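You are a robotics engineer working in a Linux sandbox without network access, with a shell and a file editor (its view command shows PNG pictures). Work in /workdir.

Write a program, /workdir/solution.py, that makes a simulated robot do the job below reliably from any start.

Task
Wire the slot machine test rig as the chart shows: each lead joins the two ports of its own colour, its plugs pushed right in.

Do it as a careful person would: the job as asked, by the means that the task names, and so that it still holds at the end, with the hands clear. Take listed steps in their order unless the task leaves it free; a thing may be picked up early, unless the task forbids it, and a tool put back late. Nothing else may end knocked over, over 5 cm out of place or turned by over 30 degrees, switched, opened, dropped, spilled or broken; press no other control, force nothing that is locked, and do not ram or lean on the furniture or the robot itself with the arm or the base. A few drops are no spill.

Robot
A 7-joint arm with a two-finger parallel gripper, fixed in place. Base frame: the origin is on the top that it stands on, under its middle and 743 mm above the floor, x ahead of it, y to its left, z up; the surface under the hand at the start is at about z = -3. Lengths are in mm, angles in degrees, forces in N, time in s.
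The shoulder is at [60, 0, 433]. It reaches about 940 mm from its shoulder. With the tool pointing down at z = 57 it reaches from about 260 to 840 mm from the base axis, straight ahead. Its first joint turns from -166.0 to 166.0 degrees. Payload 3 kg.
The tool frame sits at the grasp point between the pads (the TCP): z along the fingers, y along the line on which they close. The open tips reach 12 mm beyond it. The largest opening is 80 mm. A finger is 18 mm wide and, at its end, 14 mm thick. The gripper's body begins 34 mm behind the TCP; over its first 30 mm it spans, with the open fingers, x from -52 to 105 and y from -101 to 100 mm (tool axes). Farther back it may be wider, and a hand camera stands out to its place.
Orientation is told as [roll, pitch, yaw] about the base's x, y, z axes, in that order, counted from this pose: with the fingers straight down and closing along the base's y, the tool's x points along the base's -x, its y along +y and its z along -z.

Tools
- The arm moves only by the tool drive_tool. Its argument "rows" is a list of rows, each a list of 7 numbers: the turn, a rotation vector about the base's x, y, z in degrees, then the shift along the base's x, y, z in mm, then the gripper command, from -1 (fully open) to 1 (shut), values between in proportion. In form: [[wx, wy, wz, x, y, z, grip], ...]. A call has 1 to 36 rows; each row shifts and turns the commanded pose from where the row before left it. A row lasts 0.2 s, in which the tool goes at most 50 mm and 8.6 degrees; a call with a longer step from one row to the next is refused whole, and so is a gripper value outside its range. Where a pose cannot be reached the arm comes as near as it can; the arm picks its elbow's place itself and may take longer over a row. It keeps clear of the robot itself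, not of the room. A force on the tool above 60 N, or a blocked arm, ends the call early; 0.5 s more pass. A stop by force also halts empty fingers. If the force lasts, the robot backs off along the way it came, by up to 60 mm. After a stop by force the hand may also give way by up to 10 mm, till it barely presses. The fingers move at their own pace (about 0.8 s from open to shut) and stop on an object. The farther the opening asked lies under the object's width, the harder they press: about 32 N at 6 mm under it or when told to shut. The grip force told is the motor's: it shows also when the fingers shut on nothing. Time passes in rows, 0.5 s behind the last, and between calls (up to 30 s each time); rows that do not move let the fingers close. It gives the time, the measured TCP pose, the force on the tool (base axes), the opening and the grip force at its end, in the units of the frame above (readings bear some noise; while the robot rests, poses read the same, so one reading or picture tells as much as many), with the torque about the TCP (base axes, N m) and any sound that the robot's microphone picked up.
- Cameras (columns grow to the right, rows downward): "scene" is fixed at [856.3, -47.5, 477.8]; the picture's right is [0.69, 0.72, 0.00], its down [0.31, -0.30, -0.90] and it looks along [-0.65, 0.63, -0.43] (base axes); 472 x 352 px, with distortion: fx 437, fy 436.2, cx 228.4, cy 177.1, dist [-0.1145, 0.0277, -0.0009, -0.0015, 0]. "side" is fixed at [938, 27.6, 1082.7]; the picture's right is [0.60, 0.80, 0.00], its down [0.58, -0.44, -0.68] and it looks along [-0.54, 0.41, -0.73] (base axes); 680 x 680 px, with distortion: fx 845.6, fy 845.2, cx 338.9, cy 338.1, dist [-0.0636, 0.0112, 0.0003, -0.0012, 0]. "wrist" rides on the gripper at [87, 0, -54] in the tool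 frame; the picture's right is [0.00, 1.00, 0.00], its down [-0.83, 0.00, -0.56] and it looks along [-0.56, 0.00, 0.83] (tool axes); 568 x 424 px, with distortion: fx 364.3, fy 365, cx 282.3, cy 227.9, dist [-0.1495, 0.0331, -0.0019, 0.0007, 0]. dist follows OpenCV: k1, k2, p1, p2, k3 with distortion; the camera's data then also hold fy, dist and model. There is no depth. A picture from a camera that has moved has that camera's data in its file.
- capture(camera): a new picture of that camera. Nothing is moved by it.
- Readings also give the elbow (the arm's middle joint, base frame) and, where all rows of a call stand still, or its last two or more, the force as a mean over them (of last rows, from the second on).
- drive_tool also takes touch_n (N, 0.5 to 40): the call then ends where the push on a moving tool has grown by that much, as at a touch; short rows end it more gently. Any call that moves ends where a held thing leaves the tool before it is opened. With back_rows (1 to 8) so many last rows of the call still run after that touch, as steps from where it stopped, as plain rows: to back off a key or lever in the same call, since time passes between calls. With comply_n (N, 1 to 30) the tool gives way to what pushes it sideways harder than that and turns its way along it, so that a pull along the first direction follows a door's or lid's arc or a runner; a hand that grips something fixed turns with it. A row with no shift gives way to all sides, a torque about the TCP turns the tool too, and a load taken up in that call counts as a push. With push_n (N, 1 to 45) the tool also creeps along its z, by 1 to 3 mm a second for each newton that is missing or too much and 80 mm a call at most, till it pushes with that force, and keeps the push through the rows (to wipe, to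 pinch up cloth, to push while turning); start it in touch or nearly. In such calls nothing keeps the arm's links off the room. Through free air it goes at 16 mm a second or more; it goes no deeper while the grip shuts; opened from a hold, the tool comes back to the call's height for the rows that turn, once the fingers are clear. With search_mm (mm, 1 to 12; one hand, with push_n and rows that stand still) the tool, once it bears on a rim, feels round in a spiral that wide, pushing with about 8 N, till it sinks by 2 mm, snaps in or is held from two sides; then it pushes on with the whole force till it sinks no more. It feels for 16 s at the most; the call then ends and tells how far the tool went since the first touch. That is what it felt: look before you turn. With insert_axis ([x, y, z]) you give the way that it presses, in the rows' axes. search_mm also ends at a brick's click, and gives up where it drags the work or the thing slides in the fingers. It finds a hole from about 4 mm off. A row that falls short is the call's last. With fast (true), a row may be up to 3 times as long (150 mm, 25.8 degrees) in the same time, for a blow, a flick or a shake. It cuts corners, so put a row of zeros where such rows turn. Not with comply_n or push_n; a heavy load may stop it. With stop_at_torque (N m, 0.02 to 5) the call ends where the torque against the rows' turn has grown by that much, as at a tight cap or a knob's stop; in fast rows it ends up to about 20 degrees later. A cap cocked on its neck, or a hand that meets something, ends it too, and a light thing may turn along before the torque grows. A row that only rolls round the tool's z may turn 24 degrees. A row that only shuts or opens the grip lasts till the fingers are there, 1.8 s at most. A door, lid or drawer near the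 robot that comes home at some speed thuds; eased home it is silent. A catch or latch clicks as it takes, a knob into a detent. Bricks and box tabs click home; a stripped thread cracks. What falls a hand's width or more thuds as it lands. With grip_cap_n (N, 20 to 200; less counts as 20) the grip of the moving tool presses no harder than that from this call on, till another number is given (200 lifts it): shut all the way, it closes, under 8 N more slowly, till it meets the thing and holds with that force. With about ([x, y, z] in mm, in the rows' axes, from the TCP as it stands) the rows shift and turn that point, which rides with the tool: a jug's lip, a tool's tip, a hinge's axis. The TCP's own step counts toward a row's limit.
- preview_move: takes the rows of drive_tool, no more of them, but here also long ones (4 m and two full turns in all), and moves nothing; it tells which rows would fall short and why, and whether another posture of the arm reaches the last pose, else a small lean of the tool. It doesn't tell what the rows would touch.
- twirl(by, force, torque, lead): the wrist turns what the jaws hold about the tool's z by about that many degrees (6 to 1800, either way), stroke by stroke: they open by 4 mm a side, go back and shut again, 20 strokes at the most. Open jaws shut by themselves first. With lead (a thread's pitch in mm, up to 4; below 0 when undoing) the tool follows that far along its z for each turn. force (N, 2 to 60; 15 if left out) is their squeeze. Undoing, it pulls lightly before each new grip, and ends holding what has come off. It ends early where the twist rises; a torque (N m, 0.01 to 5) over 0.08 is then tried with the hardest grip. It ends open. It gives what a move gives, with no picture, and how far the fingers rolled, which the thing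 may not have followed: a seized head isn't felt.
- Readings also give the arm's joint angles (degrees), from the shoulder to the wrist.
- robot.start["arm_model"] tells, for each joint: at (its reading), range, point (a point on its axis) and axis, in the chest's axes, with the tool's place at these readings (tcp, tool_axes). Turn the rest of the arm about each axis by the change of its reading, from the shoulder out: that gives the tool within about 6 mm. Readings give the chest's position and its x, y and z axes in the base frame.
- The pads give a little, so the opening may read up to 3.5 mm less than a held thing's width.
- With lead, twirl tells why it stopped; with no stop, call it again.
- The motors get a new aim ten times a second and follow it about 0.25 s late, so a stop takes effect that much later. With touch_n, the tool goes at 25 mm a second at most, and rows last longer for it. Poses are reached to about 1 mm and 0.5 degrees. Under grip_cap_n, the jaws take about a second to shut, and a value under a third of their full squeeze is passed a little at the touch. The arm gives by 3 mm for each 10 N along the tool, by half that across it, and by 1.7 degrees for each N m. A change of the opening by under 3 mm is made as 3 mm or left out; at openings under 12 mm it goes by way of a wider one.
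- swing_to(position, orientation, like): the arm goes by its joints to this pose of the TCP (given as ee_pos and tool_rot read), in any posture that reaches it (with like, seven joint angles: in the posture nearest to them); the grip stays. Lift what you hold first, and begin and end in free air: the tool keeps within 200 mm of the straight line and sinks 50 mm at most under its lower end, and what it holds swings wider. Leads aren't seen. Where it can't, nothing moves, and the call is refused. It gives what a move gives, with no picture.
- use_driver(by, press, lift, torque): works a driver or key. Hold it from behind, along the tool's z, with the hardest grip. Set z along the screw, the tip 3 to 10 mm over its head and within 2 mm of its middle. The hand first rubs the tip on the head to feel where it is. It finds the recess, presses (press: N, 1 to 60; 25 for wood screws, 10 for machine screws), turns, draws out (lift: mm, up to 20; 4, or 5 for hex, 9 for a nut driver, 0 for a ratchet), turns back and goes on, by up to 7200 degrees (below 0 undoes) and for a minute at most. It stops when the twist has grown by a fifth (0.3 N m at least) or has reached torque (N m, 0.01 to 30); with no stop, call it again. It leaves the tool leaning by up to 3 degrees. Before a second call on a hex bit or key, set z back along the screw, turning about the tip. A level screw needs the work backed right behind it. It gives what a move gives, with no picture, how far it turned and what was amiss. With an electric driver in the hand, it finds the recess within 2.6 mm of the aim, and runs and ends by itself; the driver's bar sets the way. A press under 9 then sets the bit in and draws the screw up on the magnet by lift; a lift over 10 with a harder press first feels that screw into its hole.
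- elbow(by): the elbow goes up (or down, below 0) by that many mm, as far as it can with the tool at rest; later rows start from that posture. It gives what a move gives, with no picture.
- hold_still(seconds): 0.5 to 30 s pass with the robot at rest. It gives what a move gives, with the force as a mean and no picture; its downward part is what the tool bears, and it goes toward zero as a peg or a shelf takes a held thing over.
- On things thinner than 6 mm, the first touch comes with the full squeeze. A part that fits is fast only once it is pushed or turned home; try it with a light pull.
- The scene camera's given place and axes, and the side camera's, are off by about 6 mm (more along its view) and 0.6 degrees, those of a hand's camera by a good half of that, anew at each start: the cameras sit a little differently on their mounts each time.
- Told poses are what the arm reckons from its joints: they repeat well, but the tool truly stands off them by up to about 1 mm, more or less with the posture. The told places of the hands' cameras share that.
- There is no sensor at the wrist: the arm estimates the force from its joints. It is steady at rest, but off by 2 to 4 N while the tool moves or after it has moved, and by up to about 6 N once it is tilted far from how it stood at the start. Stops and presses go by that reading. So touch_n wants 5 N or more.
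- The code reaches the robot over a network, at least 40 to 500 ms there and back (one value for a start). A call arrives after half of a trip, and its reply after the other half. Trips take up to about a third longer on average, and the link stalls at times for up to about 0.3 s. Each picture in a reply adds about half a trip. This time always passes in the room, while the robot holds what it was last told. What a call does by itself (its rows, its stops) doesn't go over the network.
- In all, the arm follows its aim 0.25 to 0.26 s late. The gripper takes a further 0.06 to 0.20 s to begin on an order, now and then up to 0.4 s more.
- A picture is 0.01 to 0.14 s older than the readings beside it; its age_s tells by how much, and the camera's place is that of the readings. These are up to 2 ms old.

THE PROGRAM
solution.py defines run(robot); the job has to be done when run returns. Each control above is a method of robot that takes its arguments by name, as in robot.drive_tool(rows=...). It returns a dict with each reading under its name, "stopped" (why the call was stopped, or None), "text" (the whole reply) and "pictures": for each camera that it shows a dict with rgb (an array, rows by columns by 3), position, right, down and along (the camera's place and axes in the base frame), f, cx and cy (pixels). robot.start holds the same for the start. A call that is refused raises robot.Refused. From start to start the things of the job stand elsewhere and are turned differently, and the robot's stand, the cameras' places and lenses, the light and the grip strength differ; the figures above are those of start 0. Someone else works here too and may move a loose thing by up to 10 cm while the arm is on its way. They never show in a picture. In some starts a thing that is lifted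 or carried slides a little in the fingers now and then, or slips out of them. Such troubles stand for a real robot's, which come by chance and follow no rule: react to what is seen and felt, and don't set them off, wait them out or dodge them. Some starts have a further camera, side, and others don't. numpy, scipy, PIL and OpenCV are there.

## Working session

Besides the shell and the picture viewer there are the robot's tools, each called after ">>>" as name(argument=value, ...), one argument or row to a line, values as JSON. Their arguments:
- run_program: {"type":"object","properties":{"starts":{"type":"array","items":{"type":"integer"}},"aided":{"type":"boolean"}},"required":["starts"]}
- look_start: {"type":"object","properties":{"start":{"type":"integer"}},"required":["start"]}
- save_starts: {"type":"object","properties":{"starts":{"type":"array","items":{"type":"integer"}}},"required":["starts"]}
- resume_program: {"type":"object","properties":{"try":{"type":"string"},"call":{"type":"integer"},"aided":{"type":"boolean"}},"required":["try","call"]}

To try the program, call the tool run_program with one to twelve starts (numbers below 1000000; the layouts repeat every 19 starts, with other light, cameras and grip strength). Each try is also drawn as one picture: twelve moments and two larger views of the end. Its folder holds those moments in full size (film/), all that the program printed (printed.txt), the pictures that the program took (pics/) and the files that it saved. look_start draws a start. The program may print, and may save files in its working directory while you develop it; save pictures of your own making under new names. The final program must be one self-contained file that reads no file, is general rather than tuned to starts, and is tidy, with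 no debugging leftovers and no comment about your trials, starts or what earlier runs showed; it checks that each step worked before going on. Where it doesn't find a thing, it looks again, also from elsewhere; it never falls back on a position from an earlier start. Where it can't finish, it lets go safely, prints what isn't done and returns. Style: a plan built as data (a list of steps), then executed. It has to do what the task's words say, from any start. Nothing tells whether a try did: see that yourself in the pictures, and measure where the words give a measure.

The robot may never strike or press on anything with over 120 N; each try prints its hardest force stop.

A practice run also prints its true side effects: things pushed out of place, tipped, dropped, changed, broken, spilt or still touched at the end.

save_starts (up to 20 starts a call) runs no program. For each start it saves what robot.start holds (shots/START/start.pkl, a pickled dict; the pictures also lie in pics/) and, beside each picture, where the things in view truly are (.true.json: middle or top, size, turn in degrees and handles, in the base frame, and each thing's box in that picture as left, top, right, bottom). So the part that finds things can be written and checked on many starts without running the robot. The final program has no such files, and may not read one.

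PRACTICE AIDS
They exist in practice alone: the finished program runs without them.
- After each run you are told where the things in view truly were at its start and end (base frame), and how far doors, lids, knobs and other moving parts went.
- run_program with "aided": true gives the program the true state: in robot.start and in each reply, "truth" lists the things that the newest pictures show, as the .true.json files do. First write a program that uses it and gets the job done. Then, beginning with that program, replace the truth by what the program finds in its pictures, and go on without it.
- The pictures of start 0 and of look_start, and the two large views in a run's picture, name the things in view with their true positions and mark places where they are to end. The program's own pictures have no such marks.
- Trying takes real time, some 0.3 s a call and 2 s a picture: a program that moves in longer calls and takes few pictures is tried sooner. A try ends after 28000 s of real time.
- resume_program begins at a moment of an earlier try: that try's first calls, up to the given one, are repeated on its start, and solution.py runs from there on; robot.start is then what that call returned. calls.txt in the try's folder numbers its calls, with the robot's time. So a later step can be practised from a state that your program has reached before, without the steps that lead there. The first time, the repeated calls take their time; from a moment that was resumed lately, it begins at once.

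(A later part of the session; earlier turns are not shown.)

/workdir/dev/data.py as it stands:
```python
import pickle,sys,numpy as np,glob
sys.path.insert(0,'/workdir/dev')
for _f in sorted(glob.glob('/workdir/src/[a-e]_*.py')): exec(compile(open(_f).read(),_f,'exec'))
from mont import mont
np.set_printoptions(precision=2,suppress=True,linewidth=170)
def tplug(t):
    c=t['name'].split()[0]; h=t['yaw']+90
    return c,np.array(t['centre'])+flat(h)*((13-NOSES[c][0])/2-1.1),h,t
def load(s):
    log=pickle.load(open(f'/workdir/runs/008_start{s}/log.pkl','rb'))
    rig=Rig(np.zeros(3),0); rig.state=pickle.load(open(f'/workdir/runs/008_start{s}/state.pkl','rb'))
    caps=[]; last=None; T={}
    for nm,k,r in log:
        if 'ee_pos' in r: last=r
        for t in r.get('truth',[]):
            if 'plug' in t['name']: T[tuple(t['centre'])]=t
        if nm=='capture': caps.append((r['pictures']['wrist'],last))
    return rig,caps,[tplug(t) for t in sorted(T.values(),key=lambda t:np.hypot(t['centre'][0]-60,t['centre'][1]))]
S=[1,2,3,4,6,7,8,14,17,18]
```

```bash
cd /workdir && cat src/b_vision.py
```

```text
# ---------------------------------------------------------------- pictures

def opponent(rgb):
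    """Brightness, red against green and warm against blue, on a log scale."""
    v = np.log(np.asarray(rgb, np.float32) + 12)
    return np.stack([v.mean(-1), v[..., 0] - v[..., 1], (v[..., 0] + v[..., 1]) / 2 - v[..., 2]], -1)


class View:
    """A picture with its camera, corrected for how the camera really sits on its mount."""

    def __init__(self, picture, mount=np.zeros(6)):
        self.rgb = picture["rgb"]
        u, _, vt = np.linalg.svd(np.array([picture["right"], picture["down"], picture["along"]], float))
        self.eye = np.array(picture["position"], float) + mount[:3] @ (u @ vt)
        self.axes = Rotation.from_rotvec(mount[3:], degrees=True).as_matrix() @ u @ vt
        self.focal = np.array([picture["f"], picture.get("fy", picture["f"])])
        self.centre = np.array([picture["cx"], picture["cy"]])
        self.dist = np.array(picture.get("dist", np.zeros(5)), float)
        self.tints = None

    def pixels(self, points):
        q = (np.asarray(points, float) - self.eye) @ self.axes.T
        depth = np.maximum(q[..., 2], 1e-3)
        x, y = np.clip(q[..., 0] / depth, -1.3, 1.3), np.clip(q[..., 1] / depth, -1.3, 1.3)
        k1, k2, p1, p2, k3 = self.dist
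        r = x * x + y * y
        gain = 1 + r * (k1 + r * (k2 + r * k3))
        bent = np.stack([x * gain + 2 * p1 * x * y + p2 * (r + 2 * x * x),
                         y * gain + p1 * (r + 2 * y * y) + 2 * p2 * x * y], -1)
        return bent * self.focal + self.centre

    def sample(self, image, points):
        px = self.pixels(points).astype(np.float32)
        height, width = image.shape[:2]
        inside = (px[..., 0] >= 0) & (px[..., 0] <= width - 1) & (px[..., 1] >= 0) & (px[..., 1] <= height - 1)
        return cv2.remap(image, px[..., 0], px[..., 1], cv2.INTER_LINEAR, borderMode=cv2.BORDER_REPLICATE), inside

    def tint(self, colour):
        """How far each pixel leans to a lead's colour."""
        if self.tints is None:
            light, red, warm = np.moveaxis(opponent(cv2.GaussianBlur(np.float32(self.rgb), (0, 0), 0.9)), -1, 0)
            self.tints = {
                "yellow": warm + 0.25 * (light - 4.5) - 2 * np.maximum(np.abs(red - 0.12) - 0.15, 0),
                "red": red,
                "blue": np.minimum(-warm, 0.5 * red - warm + 0.1),
                "green": np.minimum(-red, warm - 0.5 * red + 0.1),
            }
        return self.tints[colour]


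# ---------------------------------------------------------------- finding the rig

def rounded_box(grid, size, radius):
    q = np.abs(grid[..., :2]) - np.array(size) / 2 + radius
    distance = np.linalg.norm(np.maximum(q, 0), axis=-1) + np.minimum(q.max(-1), 0) - radius
    return np.clip(0.5 - distance / 0.8, 0, 1).astype(np.float32)


def peak(scores):
    """The best score and its place from the middle, to a part of a cell."""
    row, col = np.unravel_index(scores.argmax(), scores.shape)
    if row in (0, scores.shape[0] - 1) or col in (0, scores.shape[1] - 1):
        return 0.0, np.zeros(2)
    offset = []
    for index, line in ((col, scores[row]), (row, scores[:, col])):
        a, b, c = line[index - 1:index + 2]
        offset.append(index + 0.5 * (a - c) / min(a - 2 * b + c, -1e-9) - (len(line) - 1) / 2)
    return float(scores.max()), np.array(offset)


def find_hub(view, centre, reach, step=4.0):
    """Places that look like the hub's top, as (score, middle of its face, heading), the best first."""
    top = np.full((96, 196, 3), 225, np.uint8)
    top[58:88, 13:184] = 140
    top[33:42, 14:94] = 130
    for k, rgb in enumerate(COLOURS.values()):
        top[4:14, 12 + 48 * k:40 + 48 * k] = rgb
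    weights = np.float32([1, 1.5, 1.5])
    pattern = cv2.GaussianBlur(opponent(top), (0, 0), 1.5) * weights
    pattern = cv2.resize(pattern, None, fx=1 / step, fy=1 / step, interpolation=cv2.INTER_AREA)
    image = opponent(cv2.GaussianBlur(view.rgb, (0, 0), 0.8)) * weights
    origin = np.array([centre[0], centre[1], HUB_HEIGHT])
    level, seen = view.sample(image, plane(origin, flat(0), flat(90), reach, reach, step))
    level = level + np.random.default_rng(0).normal(0, 0.04, level.shape).astype(np.float32)
    seen = cv2.erode(seen.astype(np.uint8), np.ones((15, 15), np.uint8))
    size, middle = level.shape[0], (level.shape[0] - 1) / 2
    rows, cols = pattern.shape[:2]
    found = []
    for angle in range(0, 360, 4):
        spin = cv2.getRotationMatrix2D((middle, middle), angle, 1)
        turned = cv2.warpAffine(level, spin, (size, size), borderMode=cv2.BORDER_REFLECT)
        scores = cv2.matchTemplate(turned, pattern, cv2.TM_CCOEFF_NORMED)
        scores *= cv2.warpAffine(seen, spin, (size, size))[rows // 2:, cols // 2:][:scores.shape[0], :scores.shape[1]]
        _, score, _, (col, row) = cv2.minMaxLoc(scores)
        front = origin + step * ((col + (cols - 1) / 2 - middle) * flat(angle) + (row - 0.5 - middle) * flat(angle + 90))
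        found.append((score, front * [1, 1, 0], angle + 90.0))
    best = []
    for hit in sorted(found, key=lambda hit: -hit[0]):
        if all(np.linalg.norm(hit[1] - other[1]) > 120 for other in best):
            best.append(hit)
    return best


def find_mark(view, centre, right, up, colour, size, hole, reach, step=0.4):
    """The score and the pixel of a coloured tab, or of a port's field with its hole."""
    half = np.array(size) / 2 + 3
    grid = plane(np.zeros(3), flat(0), flat(90), *half, step)
    pattern = rounded_box(grid, size, 2.5 if hole else 0.5)
    if hole:
        pattern = pattern - rounded_box(grid, hole, 3.0 if hole[0] == hole[1] else 0.3)
    hue = opponent(COLOURS[colour])[1:]
    image = opponent(view.rgb)[..., 1:] @ (hue / np.linalg.norm(hue))
    patch, seen = view.sample(image, plane(centre, right, up, *(half + reach), step))
    scores = cv2.matchTemplate(patch, pattern, cv2.TM_CCOEFF_NORMED)
    scores[cv2.matchTemplate(np.float32(~seen), np.ones_like(pattern), cv2.TM_CCORR) > 0.5] = 0
    score, offset = peak(scores)
    return score, view.pixels(centre + step * (offset[0] * right + offset[1] * up))


class Rig:
    """The row of devices and the wrist camera's seat, fitted together to all sightings of the coloured marks."""

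    def __init__(self, front, heading):
        self.guess = np.r_[np.zeros(6), front, heading, np.zeros(8)]
        self.spread = np.r_[[4.0] * 3, [0.4] * 3, 30, 30, 12, 5, [25.0, 2.5] * 4]
        self.state = self.guess.copy()
        self.sightings = []

    mount = property(lambda self: self.state[:6])
    heading = property(lambda self: self.state[9])
    frame = property(lambda self: Pose(self.state[6:9], turn(UP, self.heading - 90)))
    table = property(lambda self: self.state[8])
    along = property(lambda self: flat(self.heading - 90))
    inward = property(lambda self: flat(self.heading))

    def point(self, u, n, h):
        return self.state[6:9] + u * self.along + n * self.inward + h * UP

    def local(self, points):
        return self.frame.inverse.apply(points)

    def mark(self, colour, kind):
        if kind == "tab":
            return self.point(PORTS[colour, "hub"], TAB_SETBACK, HUB_HEIGHT)
        shift = self.state[10:].reshape(4, 2)[list(COLOURS).index(colour)] * (kind == "unit")
        return self.point(PORTS[colour, kind] + shift[0], shift[1], PORT_HEIGHT)

    def seat(self, port):
        """The pose of a plug that is right in."""
        return Pose(self.mark(*port) - BODY[0] / 2 * self.inward, turn(UP, self.heading))

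    def overhang(self, port, place):
        """How far a port's plug and cable, once they are in, are in the way of fingers at a place: 0 to 1."""
        mate = PORTS[port[0], "hub"] + PORTS[port[0], "unit"] - PORTS[port]
        path = CABLE_BEND * [np.sign(mate - PORTS[port]), 1] + [PORTS[port], 0]
        return float(np.clip((55 - np.linalg.norm(path - self.local(place)[:2], axis=1).min()) / 20, 0, 1))

    def boxes(self):
        """The devices and the chart behind them."""
        boxes = [Box(self.frame, (-300, 110, -50), (300, 400, 280))]
        for name, (width, depth, height) in DEVICES.items():
            u, n, _ = np.zeros(3) if name == "hub" else self.local(self.mark(name, "unit"))
            boxes.append(Box(self.frame, (u - width / 2 - 3, n, -50), (u + width / 2 + 3, n + depth, height + 2)))
        return boxes

    def sight(self, picture, colour, kind, reach):
        shape = (self.inward, colour, TAB, None) if kind == "tab" else (UP, colour, FIELD, HOLES[colour])
        score, pixel = find_mark(View(picture, self.mount), self.mark(colour, kind), self.along, *shape, np.array(reach))
        if score > 0.58:
            self.sightings.append((picture, colour, kind, pixel))
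        return score > 0.58

    def misfit(self, state):
        self.state = state
        pictures = {id(sighting[0]): sighting[0] for sighting in self.sightings}
        views = {key: View(picture, self.mount) for key, picture in pictures.items()}
        errors = [views[id(picture)].pixels(self.mark(colour, kind)) - pixel for picture, colour, kind, pixel in self.sightings]
        return np.concatenate(errors + [0.5 * (state - self.guess) / self.spread])

    def solve(self):
        self.state = least_squares(self.misfit, self.state, loss="soft_l1", x_scale=self.spread).x


# ---------------------------------------------------------------- finding plugs

Plug = namedtuple("Plug", "colour pose")

# How far a plug may be off its guessed pose: along and about its own x, y and z.
LYING = (8, 8, 0.5, 1, 1, 25)
HELD = (0.05, 1.5, 4, 6, 0.1, 1.5)
PLUGGED = (6, 2, 0.3, 0.3, 0.3, 4)


def plug_parts(colour):
    """Corner points of a plug's three convex parts: rounded body, strain relief and nose."""
    octant = np.array([v for v in np.ndindex(3, 3, 3) if max(v) == 2], float)
    body = SIGNS[:, None] * (BODY / 2 - 2 + 2 * octant / np.linalg.norm(octant, axis=1, keepdims=True))
    ring = np.array([[0, *flat(angle)[:2]] for angle in range(0, 360, 30)])
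    relief = np.r_[4.5 * ring - [16, 0, 0], 2.75 * ring - [29, 0, 0]]
    nose = SIGNS * np.array(NOSES[colour]) / 2 + [(BODY[0] + NOSES[colour][0]) / 2, 0, 0]
    return body.reshape(-1, 3), relief, nose


def plug_boxes(plug):
    return [Box(plug.pose, part.min(0) - 30 * UP, part.max(0)) for part in plug_parts(plug.colour)]


def contour(view, pose, colour):
    """Points of a plug that lie on its coloured outline in a view, and the outward directions in the picture."""
    parts = plug_parts(colour)
    pixels = [view.pixels(pose.apply(part)).astype(np.float32) for part in parts]
    hulls = [cv2.convexHull(px, returnPoints=False)[:, 0] for px in pixels]
    facing = pose.inverse.apply(view.eye)[0] > BODY[0] / 2
    points, normals = [], []
    for k, count, covers in ((0, 60, (1, 2) if facing else (1,)), (1, 20, (0,))):
        loop = np.r_[hulls[k], hulls[k][0]]
        sides = np.diff(pixels[k][loop], axis=0)
        run = np.r_[0, np.cumsum(np.linalg.norm(sides, axis=1) + 1e-6)]
        stops = np.linspace(0, run[-1], count, endpoint=False)
        spots = np.stack([np.interp(stops, run, column) for column in parts[k][loop].T], 1)
        keep = spots[:, 0] > -28
        for other in covers:
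            shape = pixels[other][hulls[other]]
            keep &= [cv2.pointPolygonTest(shape, px.tolist(), True) < -1.5 for px in view.pixels(pose.apply(spots))]
        points.append(spots[keep])
        normals.append(sides[np.searchsorted(run, stops[keep], "right") - 1, ::-1] * [1, -1])
    if facing:
        _, width, height = NOSES[colour]
        root = np.array([[BODY[0] / 2, y, height / 2] for y in range(-4, 5, 2) if abs(y) < width / 2 - 1])
        across = view.pixels(pose.apply(root + [0, 1, 0])) - view.pixels(pose.apply(root))
        points.append(root)
        normals.append(across[:, ::-1] * [-1, 1])
    normals = np.concatenate(normals)
    return np.concatenate(points), normals / (np.linalg.norm(normals, axis=1, keepdims=True) + 1e-9)


def edges(image, pixels, normals, reach):
    """Where an image falls off most along each direction, and by how much (nan outside the picture)."""
    offsets = np.arange(-reach - 2, reach + 2.01, 0.5)
    spots = (pixels[:, None] + offsets[:, None] * normals[:, None]).astype(np.float32)
    profile = cv2.remap(image, spots[..., 0], spots[..., 1], cv2.INTER_LINEAR, borderValue=np.nan)
    fall = np.nan_to_num(profile[:, :-4] - profile[:, 4:])
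    index = 1 + (fall * np.exp(-0.5 * (offsets[2:-2] / (reach + 1)) ** 2))[:, 1:-1].argmax(1)
    before, best, after = (fall[np.arange(len(fall)), index + k] for k in (-1, 0, 1))
    shift = np.clip(0.5 * (before - after) / np.minimum(before - 2 * best + after, -1e-6), -1, 1)
    return offsets[2:-2][index] + 0.5 * shift, np.where(np.isnan(profile).any(1), np.nan, best)


def fit_plug(view, colour, guess, spread, rear=-np.inf):
    """Lays a plug's outline (ahead of x = rear) on a picture. Gives the share of it that was found, and the pose."""
    change, spread = np.zeros(6), np.array(spread, float)
    scale = view.focal[0] / np.linalg.norm(guess.pos - view.eye)
    for reach in np.array([6, 5, 3, 2, 1.5]) * scale:
        pose = guess.nudged(change)
        points, normals = contour(view, pose, colour)
        points, normals = points[points[:, 0] > rear], normals[points[:, 0] > rear]
        if len(points) < 15:
            return 0.0, guess
        pixels = view.pixels(pose.apply(points))
        offset, fall = edges(view.tint(colour), pixels, normals, max(2.0, reach))
        seen = ~np.isnan(fall)
        if seen.sum() < 15:
            return 0.0, guess
        weight = np.clip(np.nan_to_num(fall) / max(0.6 * np.nanmedian(fall), 0.07), 0, 1) ** 2
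        moved = [view.pixels(guess.nudged(change + step).apply(points)) for step in 0.1 * np.eye(6)]
        slopes = ((np.array(moved) - pixels) * normals).sum(2).T / 0.1
        trust = weight
        for _ in range(5):
            step = np.linalg.solve(slopes.T * trust @ slopes + np.diag(spread ** -2), slopes.T * trust @ offset - change / spread ** 2)
            miss = (offset - slopes @ step) / (0.5 + 0.15 * reach)
            trust = weight / (1 + miss ** 2)
        change += step
    found = weight * (np.abs(miss) < 2)
    x, y = points[:, 0], points[:, 1]
    zones = [x < -18, (x > -18) & (x < -14), (np.abs(x) < 14) & (y > 0), (np.abs(x) < 14) & (y < 0), x > 14]
    shares = [found[zone & seen].mean() for zone in zones if (zone & seen).any()]
    return float(np.mean(shares) + min(shares)) / 2, guess.nudged(change)


class Overview:
    """One picture laid flat on the table: the plugs that lie there and the spots that each lead covers."""

    STEP = 1.5

    def __init__(self, view, rig, hidden):
        self.view = view
        height = view.eye[2] - rig.table
        centre = view.eye - view.axes[2] * height / min(view.axes[2, 2], -0.5)
        reach = min(height, 300)
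        self.grid = plane(np.r_[centre[:2], rig.table + 6], flat(0), flat(90), reach, reach, self.STEP)
        inward = rig.local(self.grid)[..., 1]
        seen = np.uint8(view.sample(view.rgb, self.grid)[1] & (inward < 40))
        for box in hidden:
            rays = np.maximum(box.corners, [-np.inf, -np.inf, rig.table]) - view.eye
            shadow = view.eye + rays * (6 - height) / np.minimum(rays[:, 2:], -10)
            cv2.fillConvexPoly(seen, cv2.convexHull(np.int32((shadow - self.grid[0, 0])[:, :2] / self.STEP)), 0)
        self.seen = seen > 0
        self.covered, self.plugs = {}, {}
        disc = cv2.getStructuringElement(cv2.MORPH_ELLIPSE, (7, 7))
        top = self.seen & (inward > -200)
        for colour, least in (("yellow", 0.1), ("red", 0.12), ("blue", -0.1), ("green", -0.1)):
            image = view.sample(view.tint(colour), self.grid)[0]
            ground = cv2.medianBlur(np.uint8(np.clip(100 * (image + 1), 0, 255)), 45) / 100 - 1
            ground = np.maximum(ground, max(least, np.median(image[top]) if top.any() else least))
            rise = np.float32(np.maximum(image - ground, 0) * (self.seen & (image > least + 0.25)))
            self.covered[colour] = rise > 0.25
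            self.plugs[colour] = self.fit_blobs(colour, cv2.morphologyEx(rise, cv2.MORPH_OPEN, disc))

    def fit_blobs(self, colour, solid):
        bumps = cv2.GaussianBlur(np.minimum(solid, 0.5), (0, 0), 6 / self.STEP)
        found = []
        for _ in range(5):
            row, col = np.unravel_index(bumps.argmax(), bumps.shape)
            if bumps[row, col] < 0.08:
                break
            cv2.circle(bumps, (int(col), int(row)), int(20 / self.STEP), 0, -1)
            blob = self.grid[(np.linalg.norm(self.grid - self.grid[row, col], axis=-1) < 24) & (solid > solid[row, col] / 2)]
            if len(blob) < 20:
                continue
            heading = bearing(np.linalg.eigh(np.cov(blob.T))[1][:, -1])
            fits = []
            for extras in ((0, 180), (45, 90, 135, 225, 270, 315)):
                if all(score < 0.7 for score, _ in fits):
                    fits += [fit_plug(self.view, colour, Pose(blob.mean(0) + UP, turn(UP, heading + extra)), LYING) for extra in extras]
            found.append(max(fits, key=lambda fit: fit[0]))
        plugs = []
        for score, pose in sorted(found, key=lambda fit: -fit[0]):
            if score > 0.48 and all(np.linalg.norm(pose.pos - other.pose.pos) > 15 for other in plugs):
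                plugs.append(Plug(colour, Pose(pose.pos, turn(UP, pose.heading))))
        return plugs

    def level(self, z):
        """The points at another height that the camera sees in line with the grid's."""
        rays = self.grid - self.view.eye
        return self.view.eye + rays * (z - self.view.eye[2]) / rays[..., 2:]

    def lookup(self, mask, points):
        """Which points lie on a mask, as the camera sees them."""
        corner, rays = self.grid[0, 0] - self.view.eye, points - self.view.eye
        cells = np.round((rays * corner[2] / rays[..., 2:] - corner)[..., :2] / self.STEP).astype(int)
        inside = ((cells >= 0) & (cells < len(mask))).all(-1)
        cells = np.clip(cells, 0, len(mask) - 1)
        return mask[cells[..., 1], cells[..., 0]] & inside

    def others(self, colour):
        """The spots covered by the leads of the other colours."""
        return np.any([mask for other, mask in self.covered.items() if other != colour], 0)
```

```bash
cd /workdir && ls dev runs | head -120; cat dev/trace.py dev/show.sh dev/xh.py dev/x4.py dev/plan.py dev/ed.py
```

```text
dev:
base.py
cam.py
core.py
data.py
e1.py
e2.py
e3.py
e4.py
e5.py
e6.py
ed.py
held.py
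holds.py
insp.py
mont.py
plan.py
rec.py
see.py
show.sh
sumx.py
surv.py
trace.py
x1.py
x2.py
x3.py
x4.py
x_head.py
xh.py

runs:
002_start9
003_start9
004_start0
004_start1
004_start6
005_start9
006_start9
007_start0
007_start13
008_start1
008_start14
008_start17
008_start18
008_start2
008_start3
008_start4
008_start6
008_start7
008_start8
009_start9
010_start9
011_start9
012_start9
013_start9
014_start9
015_start9
016_start9
017_start0
017_start13
017_start2
017_start9
018_start0
018_start13
018_start2
018_start9
019_start9


import sys, pickle as _pk, time as _time, traceback as _tb
_say = open("say.txt", "w"); _depth = [0]; _J = [None]
def _fmt(x):
    j = _J[0]
    if isinstance(x, Pose):
        if j is not None and j.rig is not None and np.linalg.norm(x.pos) > 100:
            l = j.rig.frame.inverse @ x
            return "P(%.1f %.1f %.1f h%.0f)" % (*l.pos, wrap(l.heading - 90))
        return "p(%.1f %.1f %.1f)" % tuple(x.pos)
    if isinstance(x, Grasp): return "G" + str(tuple(x))
    if isinstance(x, Plug): return x.colour + _fmt(x.pose)
    if isinstance(x, (list, tuple)):
        return "[" + " ".join(_fmt(y) for y in x[:8]) + "]"
    if isinstance(x, (float, np.floating)): return "%.2f" % x
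    if isinstance(x, np.ndarray): return str(x.round(1)) if x.size < 8 else "arr"
    if isinstance(x, (Overview, View, dict)): return type(x).__name__
    return str(x)
def _note(*a): print("  " * _depth[0] + " ".join(map(str, a)), file=_say, flush=True)
class _Rec:
    def __init__(s, robot):
        s._r = robot; s.start = robot.start; s.Refused = robot.Refused; s.log = [("start", {}, robot.start)]; s.prev = 0; s.line = []
    def __getattr__(s, name):
        f = getattr(s._r, name)
        def call(**kw):
            r = f(**kw); s.log.append((name, kw, r)); j = _J[0]; n = len(s.log) - 1
            if name == "drive_tool":
                odd = {k: v for k, v in r.items() if k.startswith(("out of", "heard", "the tool went", "the fore", "the upper", "the hand"))}
                if sys._getframe(2).f_code.co_name == "strain" and not r["stopped"]:
                    L = sys._getframe(3).f_locals; j.arm.reading = r
                    s.line.append("%.0f:%.1f%s" % (-np.array(r["wrist_force"]) @ j.rig.inward, j.lack(L["port"], L["hold"]), " " + r["heard"] if "heard" in r else ""))
                elif j.rig is not None and (r["stopped"] or odd):
                    f_ = np.array(r["wrist_force"]) @ j.rig.frame.axes
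                    _note("#%d t%.0f" % (n, r["clock"]), j.rig.local(r["ee_pos"]).round(1), "F", f_.round(0), "w", r["gripper_width"], {k: v for k, v in kw.items() if k not in ("rows", "insert_axis")}, ("TOUCH" if "as much as was asked" in (r["stopped"] or "") else (r["stopped"] or "")[8:75]), odd or "")
            if name == "capture": s.lastpic = n
            if name == "preview_move" and "would fall short" in r: _note("#%d preview" % n, r["would fall short"][:90])
            if name == "capture": s.lastpic = n
            return r
        return call
def _wrap(cls, name):
    f = getattr(cls, name, None)
    if f is None: return
    def g(self, *a, **k):
        if cls is Job: _J[0] = self
        quiet = name in ("check_hold", "inspect", "overlook", "plan_shift", "locate", "port_order", "push", "insert")
        if not quiet: _note(name, *map(_fmt, a))
        _depth[0] += 1
        try: r = f(self, *a, **k)
        except Exception as e:
            _note("!!", name, repr(e)); raise
        finally: _depth[0] -= 1
        if name == "check_hold":
            d = a[1] @ r.inverse
            _note("hold #%d" % self.robot.lastpic, d.pos.round(1), Rotation.from_matrix(d.axes).as_rotvec(degrees=True).round(1), "w", self.arm.width)
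        elif name == "overlook": _note("overlook #%d" % self.robot.lastpic, *[_fmt(p) for v in r.plugs.values() for p in v])
        elif name == "push": _note("push", *self.robot.line, "=", _fmt(r)); self.robot.line = []
        elif name in ("insert", "locate", "pick"): pass
        elif name == "inspect": _note("inspect #%d" % self.robot.lastpic, _fmt(r))
        elif quiet or r is not None: _note("=", name, _fmt(r))
        return r
    setattr(cls, name, g)
for _n in "find_rig overlook locate plan_shift pick lay check_hold insert push inspect recover connect withdraw press_home port_order".split(): _wrap(Job, _n)
_run = run
def run(robot):
    r = _Rec(robot); t0 = _time.process_time()
    try: _run(r)
    except Exception: _note(_tb.format_exc()); print("CRASH", _tb.format_exc()[-300:])
    finally:
        _note("cpu %.0f" % (_time.process_time() - t0))
        _pk.dump((r.log, _J[0].rig.state if _J[0] and _J[0].rig else None), open("log.pkl", "wb"))
#!/bin/sh
grep -v -E "overlook|TOUCH|!! (connect|insert)" /workdir/runs/$1/say.txt | awk '/preview/{n++; if(n>1) next} !/preview/{if(n>1) print "  (" n " previews)"; n=0} {print}' | tr -s ' ' | cut -c1-${2:-190}


_f = open('say.txt', 'w')
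def P(*a): print(*a, file=_f, flush=True)
def rv(m): return Rotation.from_matrix(m).as_rotvec(degrees=True)
def state(job, port, hold, tag):
    r = job.arm.reading; S = job.rig.seat(port); p = S.inverse @ job.arm.pose @ hold.inverse
    F = np.array(r['wrist_force']) @ S.axes; T = np.array(r['torque']) @ S.axes
    mouth = S.apply([17, 0, 0]); Tm = T + np.cross((job.arm.pose.pos - mouth) @ S.axes, F) / 1000
    P(f'{tag:7s} lack {-p.pos[0]:5.1f} tipyz', p.apply([22, 0, 0])[1:].round(1), 'rot', rv(p.axes).round(1), 'F', F.round(), 'Tm', Tm.round(2), r.get('heard', ''), (r['stopped'] or '')[8:40])
def setup(robot, port, grasp=None):
    job = Job(robot)
    execute(job, SURVEY[:5] + ([Step("measure_port", (port,), 1)] if port[1] == 'unit' else []))
    return job
def fetch(job, port, grasp):
    if port not in job.measured: job.measure_port(port)
    plug, overview = job.locate(port)
    hold = job.pick(plug, grasp)
    job.carry(hold, *job.way(plug.pose, job.approach(port)), job.approach(port))
    return hold
def servo(job, ideal, forward, gain=0.8, extra=None):
    arm = job.arm; n = job.rig.inward; here = arm.pose
    d = ideal.pos - here.pos; d = gain * (d - (d @ n) * n) + forward * n
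    w = gain * rv(ideal.axes @ here.axes.T)
    return arm.drive([[*w.tolist(), *d.tolist(), arm.grip]])
import pickle
def run(robot):
    port = ('blue', 'hub')
    job = setup(robot, port); arm = job.arm; rig = job.rig; n = rig.inward; keep = []
    spot = Pose(rig.point(40, -100, 7), turn(UP, rig.heading))
    def report(tag, hold):
        r = robot.capture(camera='wrist'); v = View(r['pictures']['wrist'], rig.mount); e = arm.pose @ hold.inverse
        sc, pose = max((fit_plug(v, 'blue', e.nudged(np.r_[0, 0, 0, a, 0, 0]), (0.3, 2, 3, 10, 3, 2)) for a in (0, -6, -12)), key=lambda f: f[0]); d = e.inverse @ pose
        t = min([t for t in r['truth'] if 'plug' in t['name']], key=lambda t: np.linalg.norm(t['centre'] - e.pos))
        P('  ', tag, 'w', arm.width, 'gf', arm.reading['gripper_force'], round(sc, 2), d.pos.round(1), rv(d.axes).round(1), 'tall', t['foot_top_z'][1] - t['foot_top_z'][0], t['tilt'])
        keep.append((tag, v.rgb, v.pixels(pose.apply(contour(v, pose, 'blue')[0]))))
    for g, cap in [(Grasp(0, -r, 0, al, rise, 0), cap) for r, al, rise, cap in (
        (9, -9, 0, 200), (9, -4, 0, 200), (9, -4, 3, 200), (14, -4, 0, 200), (14, -4, 2, 200), (20, -4, -1.5, 200), (20, -4, 0, 200), (20, -4, 0, 20), (20, -4, 1.2, 200),
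        (24, -4, -1.5, 200), (24, -4, 0, 200), (28, -4, -1.5, 200), (0, -27, 0, 200), (20, -27, -1, 200))]:
      try:
        plug, ov = job.locate(port)
        if np.linalg.norm(plug.pose.pos - spot.pos) > 30:
            job.shift(plug, GRASPS[0], spot); plug, ov = job.locate(port)
        arm.stay(1, grip_cap_n=cap)
        global BEHIND; BEHIND = -27
        hold = job.pick(plug, g); P(tuple(g), cap, 'z err', round(hold.pos[2] - g.hold.pos[2], 1), 'F', arm.force)
        report('table', hold)
        arm.move(arm.pose + 40 * UP, step=5); report('up', hold)
        arm.stay(36); arm.stay(36); report('later', hold)
        job.lay(hold, spot)
      except Setback as e: P(tuple(g), e, arm.width); job.recover()
      job.loose['blue'] = []
    pickle.dump(keep, open('keep.pkl', 'wb'))
import sys,time; sys.path.insert(0,'/workdir/dev')
from held import *
class R:
    Refused=Exception
    def preview_move(s,rows): return {}
def offline(p):
    log,rig=loadrun(p); r=R(); r.start=log[0][2]; job=Job(r); job.rig=rig
    import re
    ids=[int(m) for m in re.findall(r'^overlook #(\d+)',open(f'/workdir/runs/{p}/say.txt').read(),re.M)]
    ovs=[]
    for i in ids:
        job.look_down=lambda *a: View(log[i][2]['pictures']['wrist'],rig.mount)
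        ovs.append(job.overlook(None,0))
    return job,ovs
if __name__=='__main__':
  for p in sys.argv[1:]:
    job,ovs=offline(p); t=time.time(); order=job.port_order(); print(p,round(time.time()-t,1))
    for port in order:
        t=time.time(); plug=job.choose_plug(port); ov=min(ovs,key=lambda o:np.linalg.norm((o.view.eye-plug.pose.pos)[:2]))
        job.cleared.add(port)
        room=[o for o in PORTS if o!=port and o not in job.filled and job.rig.overhang(port,job.choose_plug(o).pose.pos)>0.6]
        g=job.grasps_at(plug,ov); d=job.plan_direct(plug,port,ov,g,True); sh=None
        if not d: sh=job.plan_shift(plug,port,ov,g); sh=sh[0] and (tuple(sh[0]),g[sh[0]],job.rig.local(sh[1].pos).round())
        e=job.grasps_into(port)
        print('  ',port,job.rig.local(plug.pose.pos)[:2].round(),round(wrap(plug.pose.heading-job.rig.heading)),'best',e and tuple(e[0]),'direct',d and (tuple(d),int(g[d])),'shift',sh,'room',room,round(time.time()-t,1))
        job.filled.add(port); job.note(plug)
class F:
    def __init__(s,name):
        import glob
        s.p=(glob.glob(f'/workdir/src/{name}_*.py') or [name])[0]; s.s=open(s.p).read()
    def __enter__(s): return s
    def __exit__(s,t,*a):
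        if t is None: open(s.p,'w').write(s.s)
    def sub(s,a,b,new):
        i=s.s.index(a); j=s.s.index(b,i) if b else len(s.s); s.s=s.s[:i]+new+s.s[j:]
    def rep(s,a,b):
        assert a in s.s,a
        s.s=s.s.replace(a,b)
```

View /workdir/start0/pics/000_side.png

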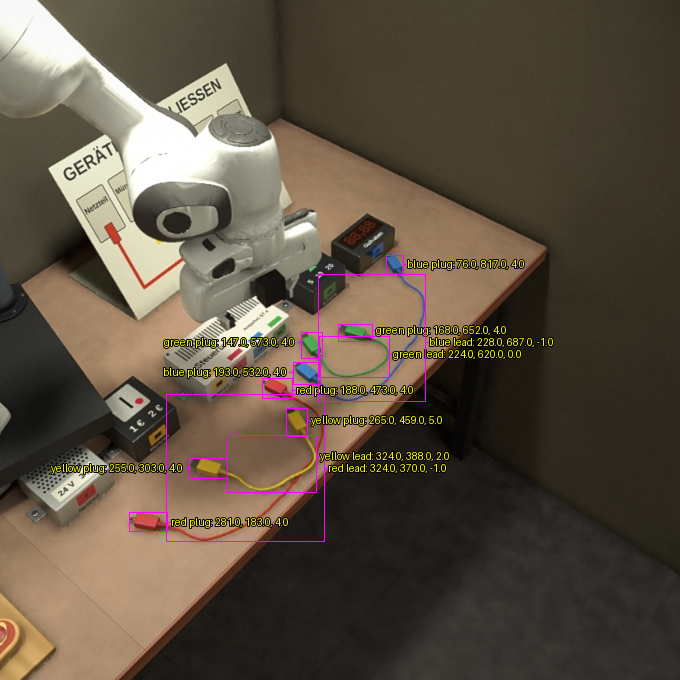

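```bash
cd /workdir && for r in 018_start9 018_start0 018_start13 018_start2; do echo == $r; grep -E "^ *(push|connect)" runs/$r/say.txt | tr -s ' ' | awk '/connect/{c=$0; next} {print c, $0}' | cut -c1-260; done; cat runs/019_start9/say.txt | cut -c1-130 | grep -v later
```

```text
== 018_start9
connect [yellow hub]  push 8:9.8 11:9.0 12:5.9 19:5.3 25:4.4 29:4.3 34:4.2 28:-0.7 snap = 0.00
connect [green hub]  push 8:8.6 12:7.3 13:4.3 18:3.8 24:3.0 22:-1.4 snap = 0.00
connect [yellow unit]  push 6:9.7 8:6.7 13:5.5 21:5.0 16:1.1 snap 24:0.5 = 0.00
connect [green unit]  push 6:11.1 11:11.0 16:10.0 18:7.7 24:7.6 27:7.6 33:7.1 35:7.1 42:6.9 42:6.8 45:6.6 45:4.0 42:1.0 snap = 0.00
connect [blue hub]  push 6:9.1 11:7.1 16:6.7 21:4.8 25:4.7 28:4.7 25:0.3 snap = 0.00
connect [red hub]  push 4:7.6 9:6.8 15:5.0 22:3.8 24:3.5 22:-0.7 snap = 0.00
connect [red unit]  push 5:7.9 13:7.2 16:5.6 21:5.1 25:4.3 20:0.1 snap 29:0.0 = 0.00
== 018_start0
connect [yellow hub]  push 4:7.7 8:6.4 12:3.8 16:1.4 snap 24:1.3 = 0.00
connect [yellow unit]  push 6:6.7 13:5.5 11:1.5 snap 19:1.5 29:1.4 = 0.00
connect [red hub]  push 7:6.6 11:5.9 12:2.7 15:1.1 snap 23:1.1 = 0.00
connect [blue hub]  push 5:7.0 10:5.1 8:1.1 snap 15:0.0 23:0.0 = 0.00
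connect [green hub]  push 1:5.8 6:4.6 12:3.8 16:2.6 16:-1.6 snap 23:-1.6 = 0.00
connect [green unit]  push 6:4.2 9:2.1 10:-0.6 snap 16:-0.6 22:-0.5 = 0.00
connect [red unit]  push 6:6.2 12:5.6 18:4.1 17:2.0 21:-0.0 snap = 0.00
== 018_start13
connect [blue unit]  push 7:6.8 12:6.7 19:6.6 22:6.7 28:6.6 28:6.6 35:6.6 38:6.5 40:6.6 44:6.6 46:6.5 50:6.4 47:6.3 32:-0.6 = -0.85
connect [green hub]  push 6:5.7 11:5.2 15:2.8 16:0.7 snap 23:0.6 = 0.00
connect [yellow unit]  push 5:11.3 6:7.9 10:5.0 10:1.1 snap 17:0.7 30:0.7 = 0.00
connect [green unit]  push 7:5.4 10:5.1 10:0.8 snap 17:0.8 22:0.7 = 0.00
connect [blue hub]  push 7:6.2 9:4.5 12:2.1 16:-0.5 snap 23:-0.6 = 0.00
connect [red hub]  push 7:5.1 8:2.8 12:0.6 snap 20:0.6 27:0.6 = 0.00
connect [yellow hub]  push 8:6.1 12:5.3 14:3.6 16:0.5 snap 26:0.5 = 0.00
connect [red unit]  push 4:7.4 7:3.8 8:0.2 snap 17:0.0 27:-0.0 = 0.00
== 018_start2
connect [yellow hub]  push 5:5.2 11:4.5 13:0.5 snap 18:-0.2 25:-0.3 = 0.00
connect [green hub]  push 6:6.3 11:5.8 17:5.4 16:2.6 20:0.7 snap = 0.00
connect [yellow unit]  push 5:6.3 9:4.8 13:1.4 snap 21:1.4 = 0.00
connect [green unit]  push 5:6.2 9:4.6 11:1.8 snap 17:0.5 23:0.6 = 0.00
connect [blue hub]  push 6:6.4 10:5.6 12:2.6 15:0.6 snap 21:-0.4 = 0.00
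connect [red hub]  push 6:6.9 11:5.8 16:4.7 17:0.2 snap 22:0.2 = 0.00
connect [red unit]  push 6:6.3 11:5.0 13:1.7 19:0.1 snap 26:-0.0 = 0.00
(0, -9, 0, -9, 0, 0) 200 z err 0.3 F [ 0.3 -1.2  1.6]
   table w 18.7 gf 56.0 0.94 [0.6 0.8 0.7] [-0.7  0.   0.3] tall 15.0 90
   up w 18.7 gf 56.3 1.0 [ 0.   0.9 -0.5] [-1.4  0.8 -0.1] tall 14.0 90
(0, -9, 0, -4, 0, 0) 200 z err 0.1 F [ 0.4 -1.5  2.5]
   table w 18.9 gf 56.3 0.93 [0.4 0.9 0.6] [ 0.2 -0.2  0.3] tall 15.0 90
   up w 18.9 gf 56.2 0.88 [-0.3  0.6  0.1] [-0.9  0.1  0.8] tall 15.0 90
(0, -9, 0, -4, 3, 0) 200 z err 0.5 F [ 0.4 -0.7  1.3]
   table w 18.3 gf 55.7 1.0 [ 0.1  0.7 -0.1] [-0.2  0.9 -0.3] tall 15.0 90
   up w 18.3 gf 56.5 1.0 [-0.2  0.5 -0. ] [-0.5  0.9 -0.4] tall 14.0 90
(0, -14, 0, -4, 0, 0) 200 z err 0.3 F [-1.5 -1.5  2.4]
   table w 19.2 gf 56.5 0.91 [-0.1  0.5 -0.3] [-3.4  0.1  0.1] tall 15.0 90
   up w 19.2 gf 55.5 0.94 [-0.4  0.8 -0.7] [-0.7  0.5 -0.1] tall 15.0 90
(0, -14, 0, -4, 2, 0) 200 z err 0.8 F [ 0.8 -1.9  2.7]
   table w 18.6 gf 56.4 0.82 [-0.1  0.3 -0.3] [-2.1  0.2  0.3] tall 15.0 90
   up w 18.6 gf 55.7 0.84 [-0.3  0.5 -0.9] [-2.7  0.5  0.6] tall 15.0 90
(0, -20, 0, -4, -1.5, 0) 200 z err 1.9 F [-4.6  3.8 14. ]
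   table w 19.2 gf 55.4 0.81 [ 0.2  0.7 -0.4] [-0.7  0.2  0.9] tall 15.0 90
   up w 19.2 gf 55.9 0.74 [-0.2 -0.  -1. ] [-7.1 -0.5  2. ] tall 14.0 90
(0, -20, 0, -4, 0, 0) 200 z err 0.8 F [-0.6 -2.3  3.6]
   table w 19.2 gf 55.6 0.69 [-0.1  0.4 -0.7] [-3.2 -0.1  0.4] tall 15.0 90
   up w 19.2 gf 55.7 0.72 [-0.3 -0.2 -0.9] [-5.8  0.2  2. ] tall 15.0 90
(0, -20, 0, -4, 0, 0) 20 z err 0.3 F [-2.  -0.9  3.4]
   table w 20.0 gf 16.9 0.9 [-0.   0.9  0.6] [ 0.4 -0.4  1.1] tall 15.0 90
   up w 20.0 gf 16.6 0.96 [-0.7  0.9 -0.6] [0.  0.3 0.6] tall 15.0 90
(0, -20, 0, -4, 1.2, 0) 200 z err -0.0 F [-0.8 -0.5  3.2]
   table w 19.1 gf 55.4 0.68 [ 0.   0.1 -0.9] [-1.7  0.2  0.7] tall 15.0 90
   up w 19.1 gf 56.0 0.73 [-0.3 -0.1 -1. ] [-7.3 -0.1  1.9] tall 15.0 90
(0, -24, 0, -4, -1.5, 0) the fingers did not close on the plug alone 0.0
(0, -24, 0, -4, 0, 0) the fingers did not close on the plug alone 0.0
(0, -28, 0, -4, -1.5, 0) the fingers did not close on the plug alone 0.0
(0, 0, 0, -27, 0, 0) 200 z err 0.4 F [-0.8 -1.3  0.9]
   table w 7.5 gf 56.5 1.0 [0.6 0.2 0.9] [ 0.2  0.1 -1.2] tall 15.0 90
   up w 7.5 gf 56.2 1.0 [-0.2  0.2 -0.3] [-0.   1.3 -1.3] tall 14.0 90
(0, -20, 0, -27, -1, 0) 200 z err 0.4 F [-0.7 -1.4  3.8]
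   table w 5.9 gf 56.1 0.33 [-0.2 -1.7 -1.1] [-12.   -0.5  -0.1] tall 16.0 91
   up w 5.9 gf 55.9 0.75 [ 0.6 -0.2  0.2] [ 0.4  0.2 -1. ] tall 15.0 90
```

```bash
cd /workdir && grep -n -A28 -m1 "connect \[blue unit" runs/018_start13/say.txt | cut -c1-250; cat dev/held.py dev/mont.py dev/holds.py; cat dev/x3.py
```

```text
6:connect [blue unit]
7-    overlook #43 blueP(279.8 -166.7 6.9 h-34) greenP(205.8 -75.3 6.8 h-20) greenP(106.4 -48.8 7.0 h143)
8-  pick blueP(279.8 -166.7 6.9 h-34) G(0, -19, 0, -9, 0, 0)
9-      !! check_hold Setback('the plug has slid in the fingers')
10-    !! insert Setback('the plug has slid in the fingers')
11-  !! connect Setback('the plug has slid in the fingers')
12-recover
13-connect [blue unit]
14-    overlook #62 blueP(315.4 -79.7 7.0 h-1) greenP(205.1 -75.4 6.8 h-20)
15-    overlook #65 blueP(315.4 -80.3 6.9 h-1) greenP(204.6 -75.7 6.7 h-19)
16-  pick blueP(315.4 -80.3 6.9 h-1) G(0, -19, 0, -9, 0, 0)
17-    hold #75 [-0.   1.2  1.9] [-0.  0. -0.] w 19.2
18-    #79 t102 [341.7 -32.   41.1] F [-0. -1. -0.] w 18.9 {'touch_n': 8} TOUCH 
19-      #94 t114 [340.9 -24.8  49.7] F [2. 1. 4.] w 0.0 {} in row 1: the force on the tool passed its limit at 107 N (the read 
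20-    push 7:6.8 12:6.7 19:6.6 22:6.7 28:6.6 28:6.6 35:6.6 38:6.5 40:6.6 44:6.6 46:6.5 50:6.4 47:6.3 32:-0.6 = -0.85
21-  inspect #105 None
22-  !! connect Setback('the plug is not right in')
23-recover
24-connect [blue unit]
25-    overlook #108 greenP(204.8 -76.3 6.9 h-20)
26-    overlook #111 yellowP(-95.4 -64.3 6.9 h18) redP(-42.3 -43.3 6.9 h23) blueP(26.8 -34.8 6.9 h12) greenP(205.1 -76.4 7.0 h-20) greenP(97.3 -59.7 6.9 h-35)
27-    overlook #114 yellowP(-158.2 -83.3 6.9 h-10) yellowP(-94.5 -62.6 6.9 h18) redP(-40.9 -43.0 6.9 h21) blueP(28.4 -33.8 7.0 h10) greenP(206.8 -75.4 6.8 h-23) greenP(99.0 -59.1 6.8 h-36)
28-    overlook #117 blueP(369.2 -12.1 7.0 h111) greenP(206.6 -74.6 7.0 h-20)
29-    overlook #120 blueP(357.3 -20.8 7.4 h15) greenP(204.0 -75.8 6.7 h-20)
30-  = plan_shift [None None]
31-  !! connect Setback('the plug cannot be taken where it lies')
32-recover
33-connect [blue unit]
34-    overlook #123 blueP(358.3 -19.6 7.4 h14) greenP(204.4 -76.0 6.6 h-20)
import sys; sys.path.insert(0,'/workdir/dev')
from data import *
def loadrun(path):
    log,state=pickle.load(open(f'/workdir/runs/{path}/log.pkl','rb')); rig=Rig(np.zeros(3),0); rig.state=state
    return log,rig
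def handpose(r): return Pose(r['ee_pos'],Rotation.from_euler('xyz',r['tool_rot'],degrees=True).as_matrix()@hand_axes(180))
def pics(log):
    last=None
    for i,(nm,kw,r) in enumerate(log):
        if 'ee_pos' in r: last=r
        if nm=='capture': yield i,r['pictures'].get('wrist'),last,r.get('truth',[])
import cv2,numpy as np
def mont(ims,cols,path='/tmp/a.png',size=None):
    ims=[cv2.resize(i,size,interpolation=cv2.INTER_CUBIC) if size else i for i in ims]
    ims=[np.ascontiguousarray(i if i.ndim==3 else cv2.cvtColor(i,cv2.COLOR_GRAY2RGB)) for i in ims]
    h=max(i.shape[0] for i in ims); w=max(i.shape[1] for i in ims)
    ims=[np.pad(i,((0,h-i.shape[0]),(0,w-i.shape[1]),(0,0))) for i in ims]
    while len(ims)%cols: ims.append(ims[0]*0)
    cv2.imwrite(path,np.vstack([np.hstack(ims[i:i+cols]) for i in range(0,len(ims),cols)])[...,::-1])
import sys,re; sys.path.insert(0,'/workdir/dev')
from insp import *
def holds(path):
    """(rig, port, index, view, hand, table-based hold, truth)"""
    log,rig=loadrun(path); out=[]; last=None; prev=None
    for i,(nm,kw,r) in enumerate(log):
        if nm=='capture' and last and last['gripper_force']>10 and 12<last['gripper_width']<21:
            hand=handpose(last); ts=[tplug(t) for t in r.get('truth',[]) if 'plug' in t['name']]
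            t=min(ts,key=lambda t:np.linalg.norm(t[1]-hand.pos)) if ts else None
            out.append((rig,i,View(r['pictures']['wrist'],rig.mount),hand,t))
        if 'ee_pos' in r: last=r
    return out
if __name__=='__main__':
    ims=[]
    for path,ids in (('017_start13',range(0,70)),('017_start13',(186,335,397)),('017_start2',(156,181)),('017_start9',(52,153,254))):
        for rig,i,v,hand,t in holds(path):
            if i in ids:
                true=Pose(t[1],turn(UP,t[2])@turn(flat(90),90-t[3]['tilt']))
                sc,pose=fit_plug(v,t[0],true,HELD); d=true.inverse@pose
                print(path,i,t[0],round(sc,2),d.pos.round(1),rotation_between(np.eye(3),d.axes).round(1),'true hold',true.inverse.apply(hand.pos).round(1),t[3]['tilt'])
                ims.append(crop(v,pose.pos,90,2,pose.apply(contour(v,pose,t[0])[0])))
    mont(ims[:10],5)
TRIALS = [(('yellow','hub'), off) for off in ([0]*6, [0,0,0,0,3,0], [0,0,0,0,-3,0], [0,0,0,0,0,3], [0,0,0,5,0,0], [0,1.5,1.5,0,0,0])] + \
   [(('blue','hub'), off) for off in ([0]*6, [0,0,1,0,0,0], [0,0,-1,0,0,0], [0,0,2,0,0,0], [0,0,-2,0,0,0], [0,1.5,0,0,0,0], [0,-1.5,0,0,0,0], [0,0,0,5,0,0], [0,0,0,10,0,0], [0,0,0,15,0,0])] + \
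   [(('red','unit'), off) for off in ([0]*6, [0,0,0,0,3,0], [0,0,0,20,0,0], [0,0,-1.5,0,0,0])]
def run(robot):
    job = setup(robot, ('yellow', 'hub')); arm = job.arm; n = job.rig.inward
    for port, off in TRIALS:
      try:
        hold = fetch(job, port, Grasp(22, 0, 0, -4, 0)); nose = NOSES[port[0]][0]
        h2 = job.check_hold(port, hold); d = hold @ h2.inverse; hold = h2
        P('=====', port, off, 'hold change', d.pos.round(1), rv(d.axes).round(1))
        S = job.rig.seat(port); M = Pose([17 + nose, 0, 0], np.eye(3))
        skew = M.nudged(np.array(off, float)) @ M.inverse @ hold
        arm.move(S @ skew + -(nose + 6) * n, step=4); arm.move(S @ skew + -(nose + 3) * n); state(job, port, hold, 'near')
        arm.snapped = False
        arm.move(S @ skew, step=1.5, touch_n=8); state(job, port, hold, 'touch')
        def strain(a, b):
            r = Arm.strain(arm, a, b); state(job, port, hold, 'push'); return r
        arm.strain = strain
        r = job.push(port, skew); state(job, port, hold, 'relax')
        arm.move(arm.pose + -30 * n, step=4); state(job, port, hold, 'back')
        for k in range(2): arm.move(job.approach(port) @ hold, step=4)
      except Setback as e: P(e)
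      job.recover(); job.loose[port[0]] = []
```

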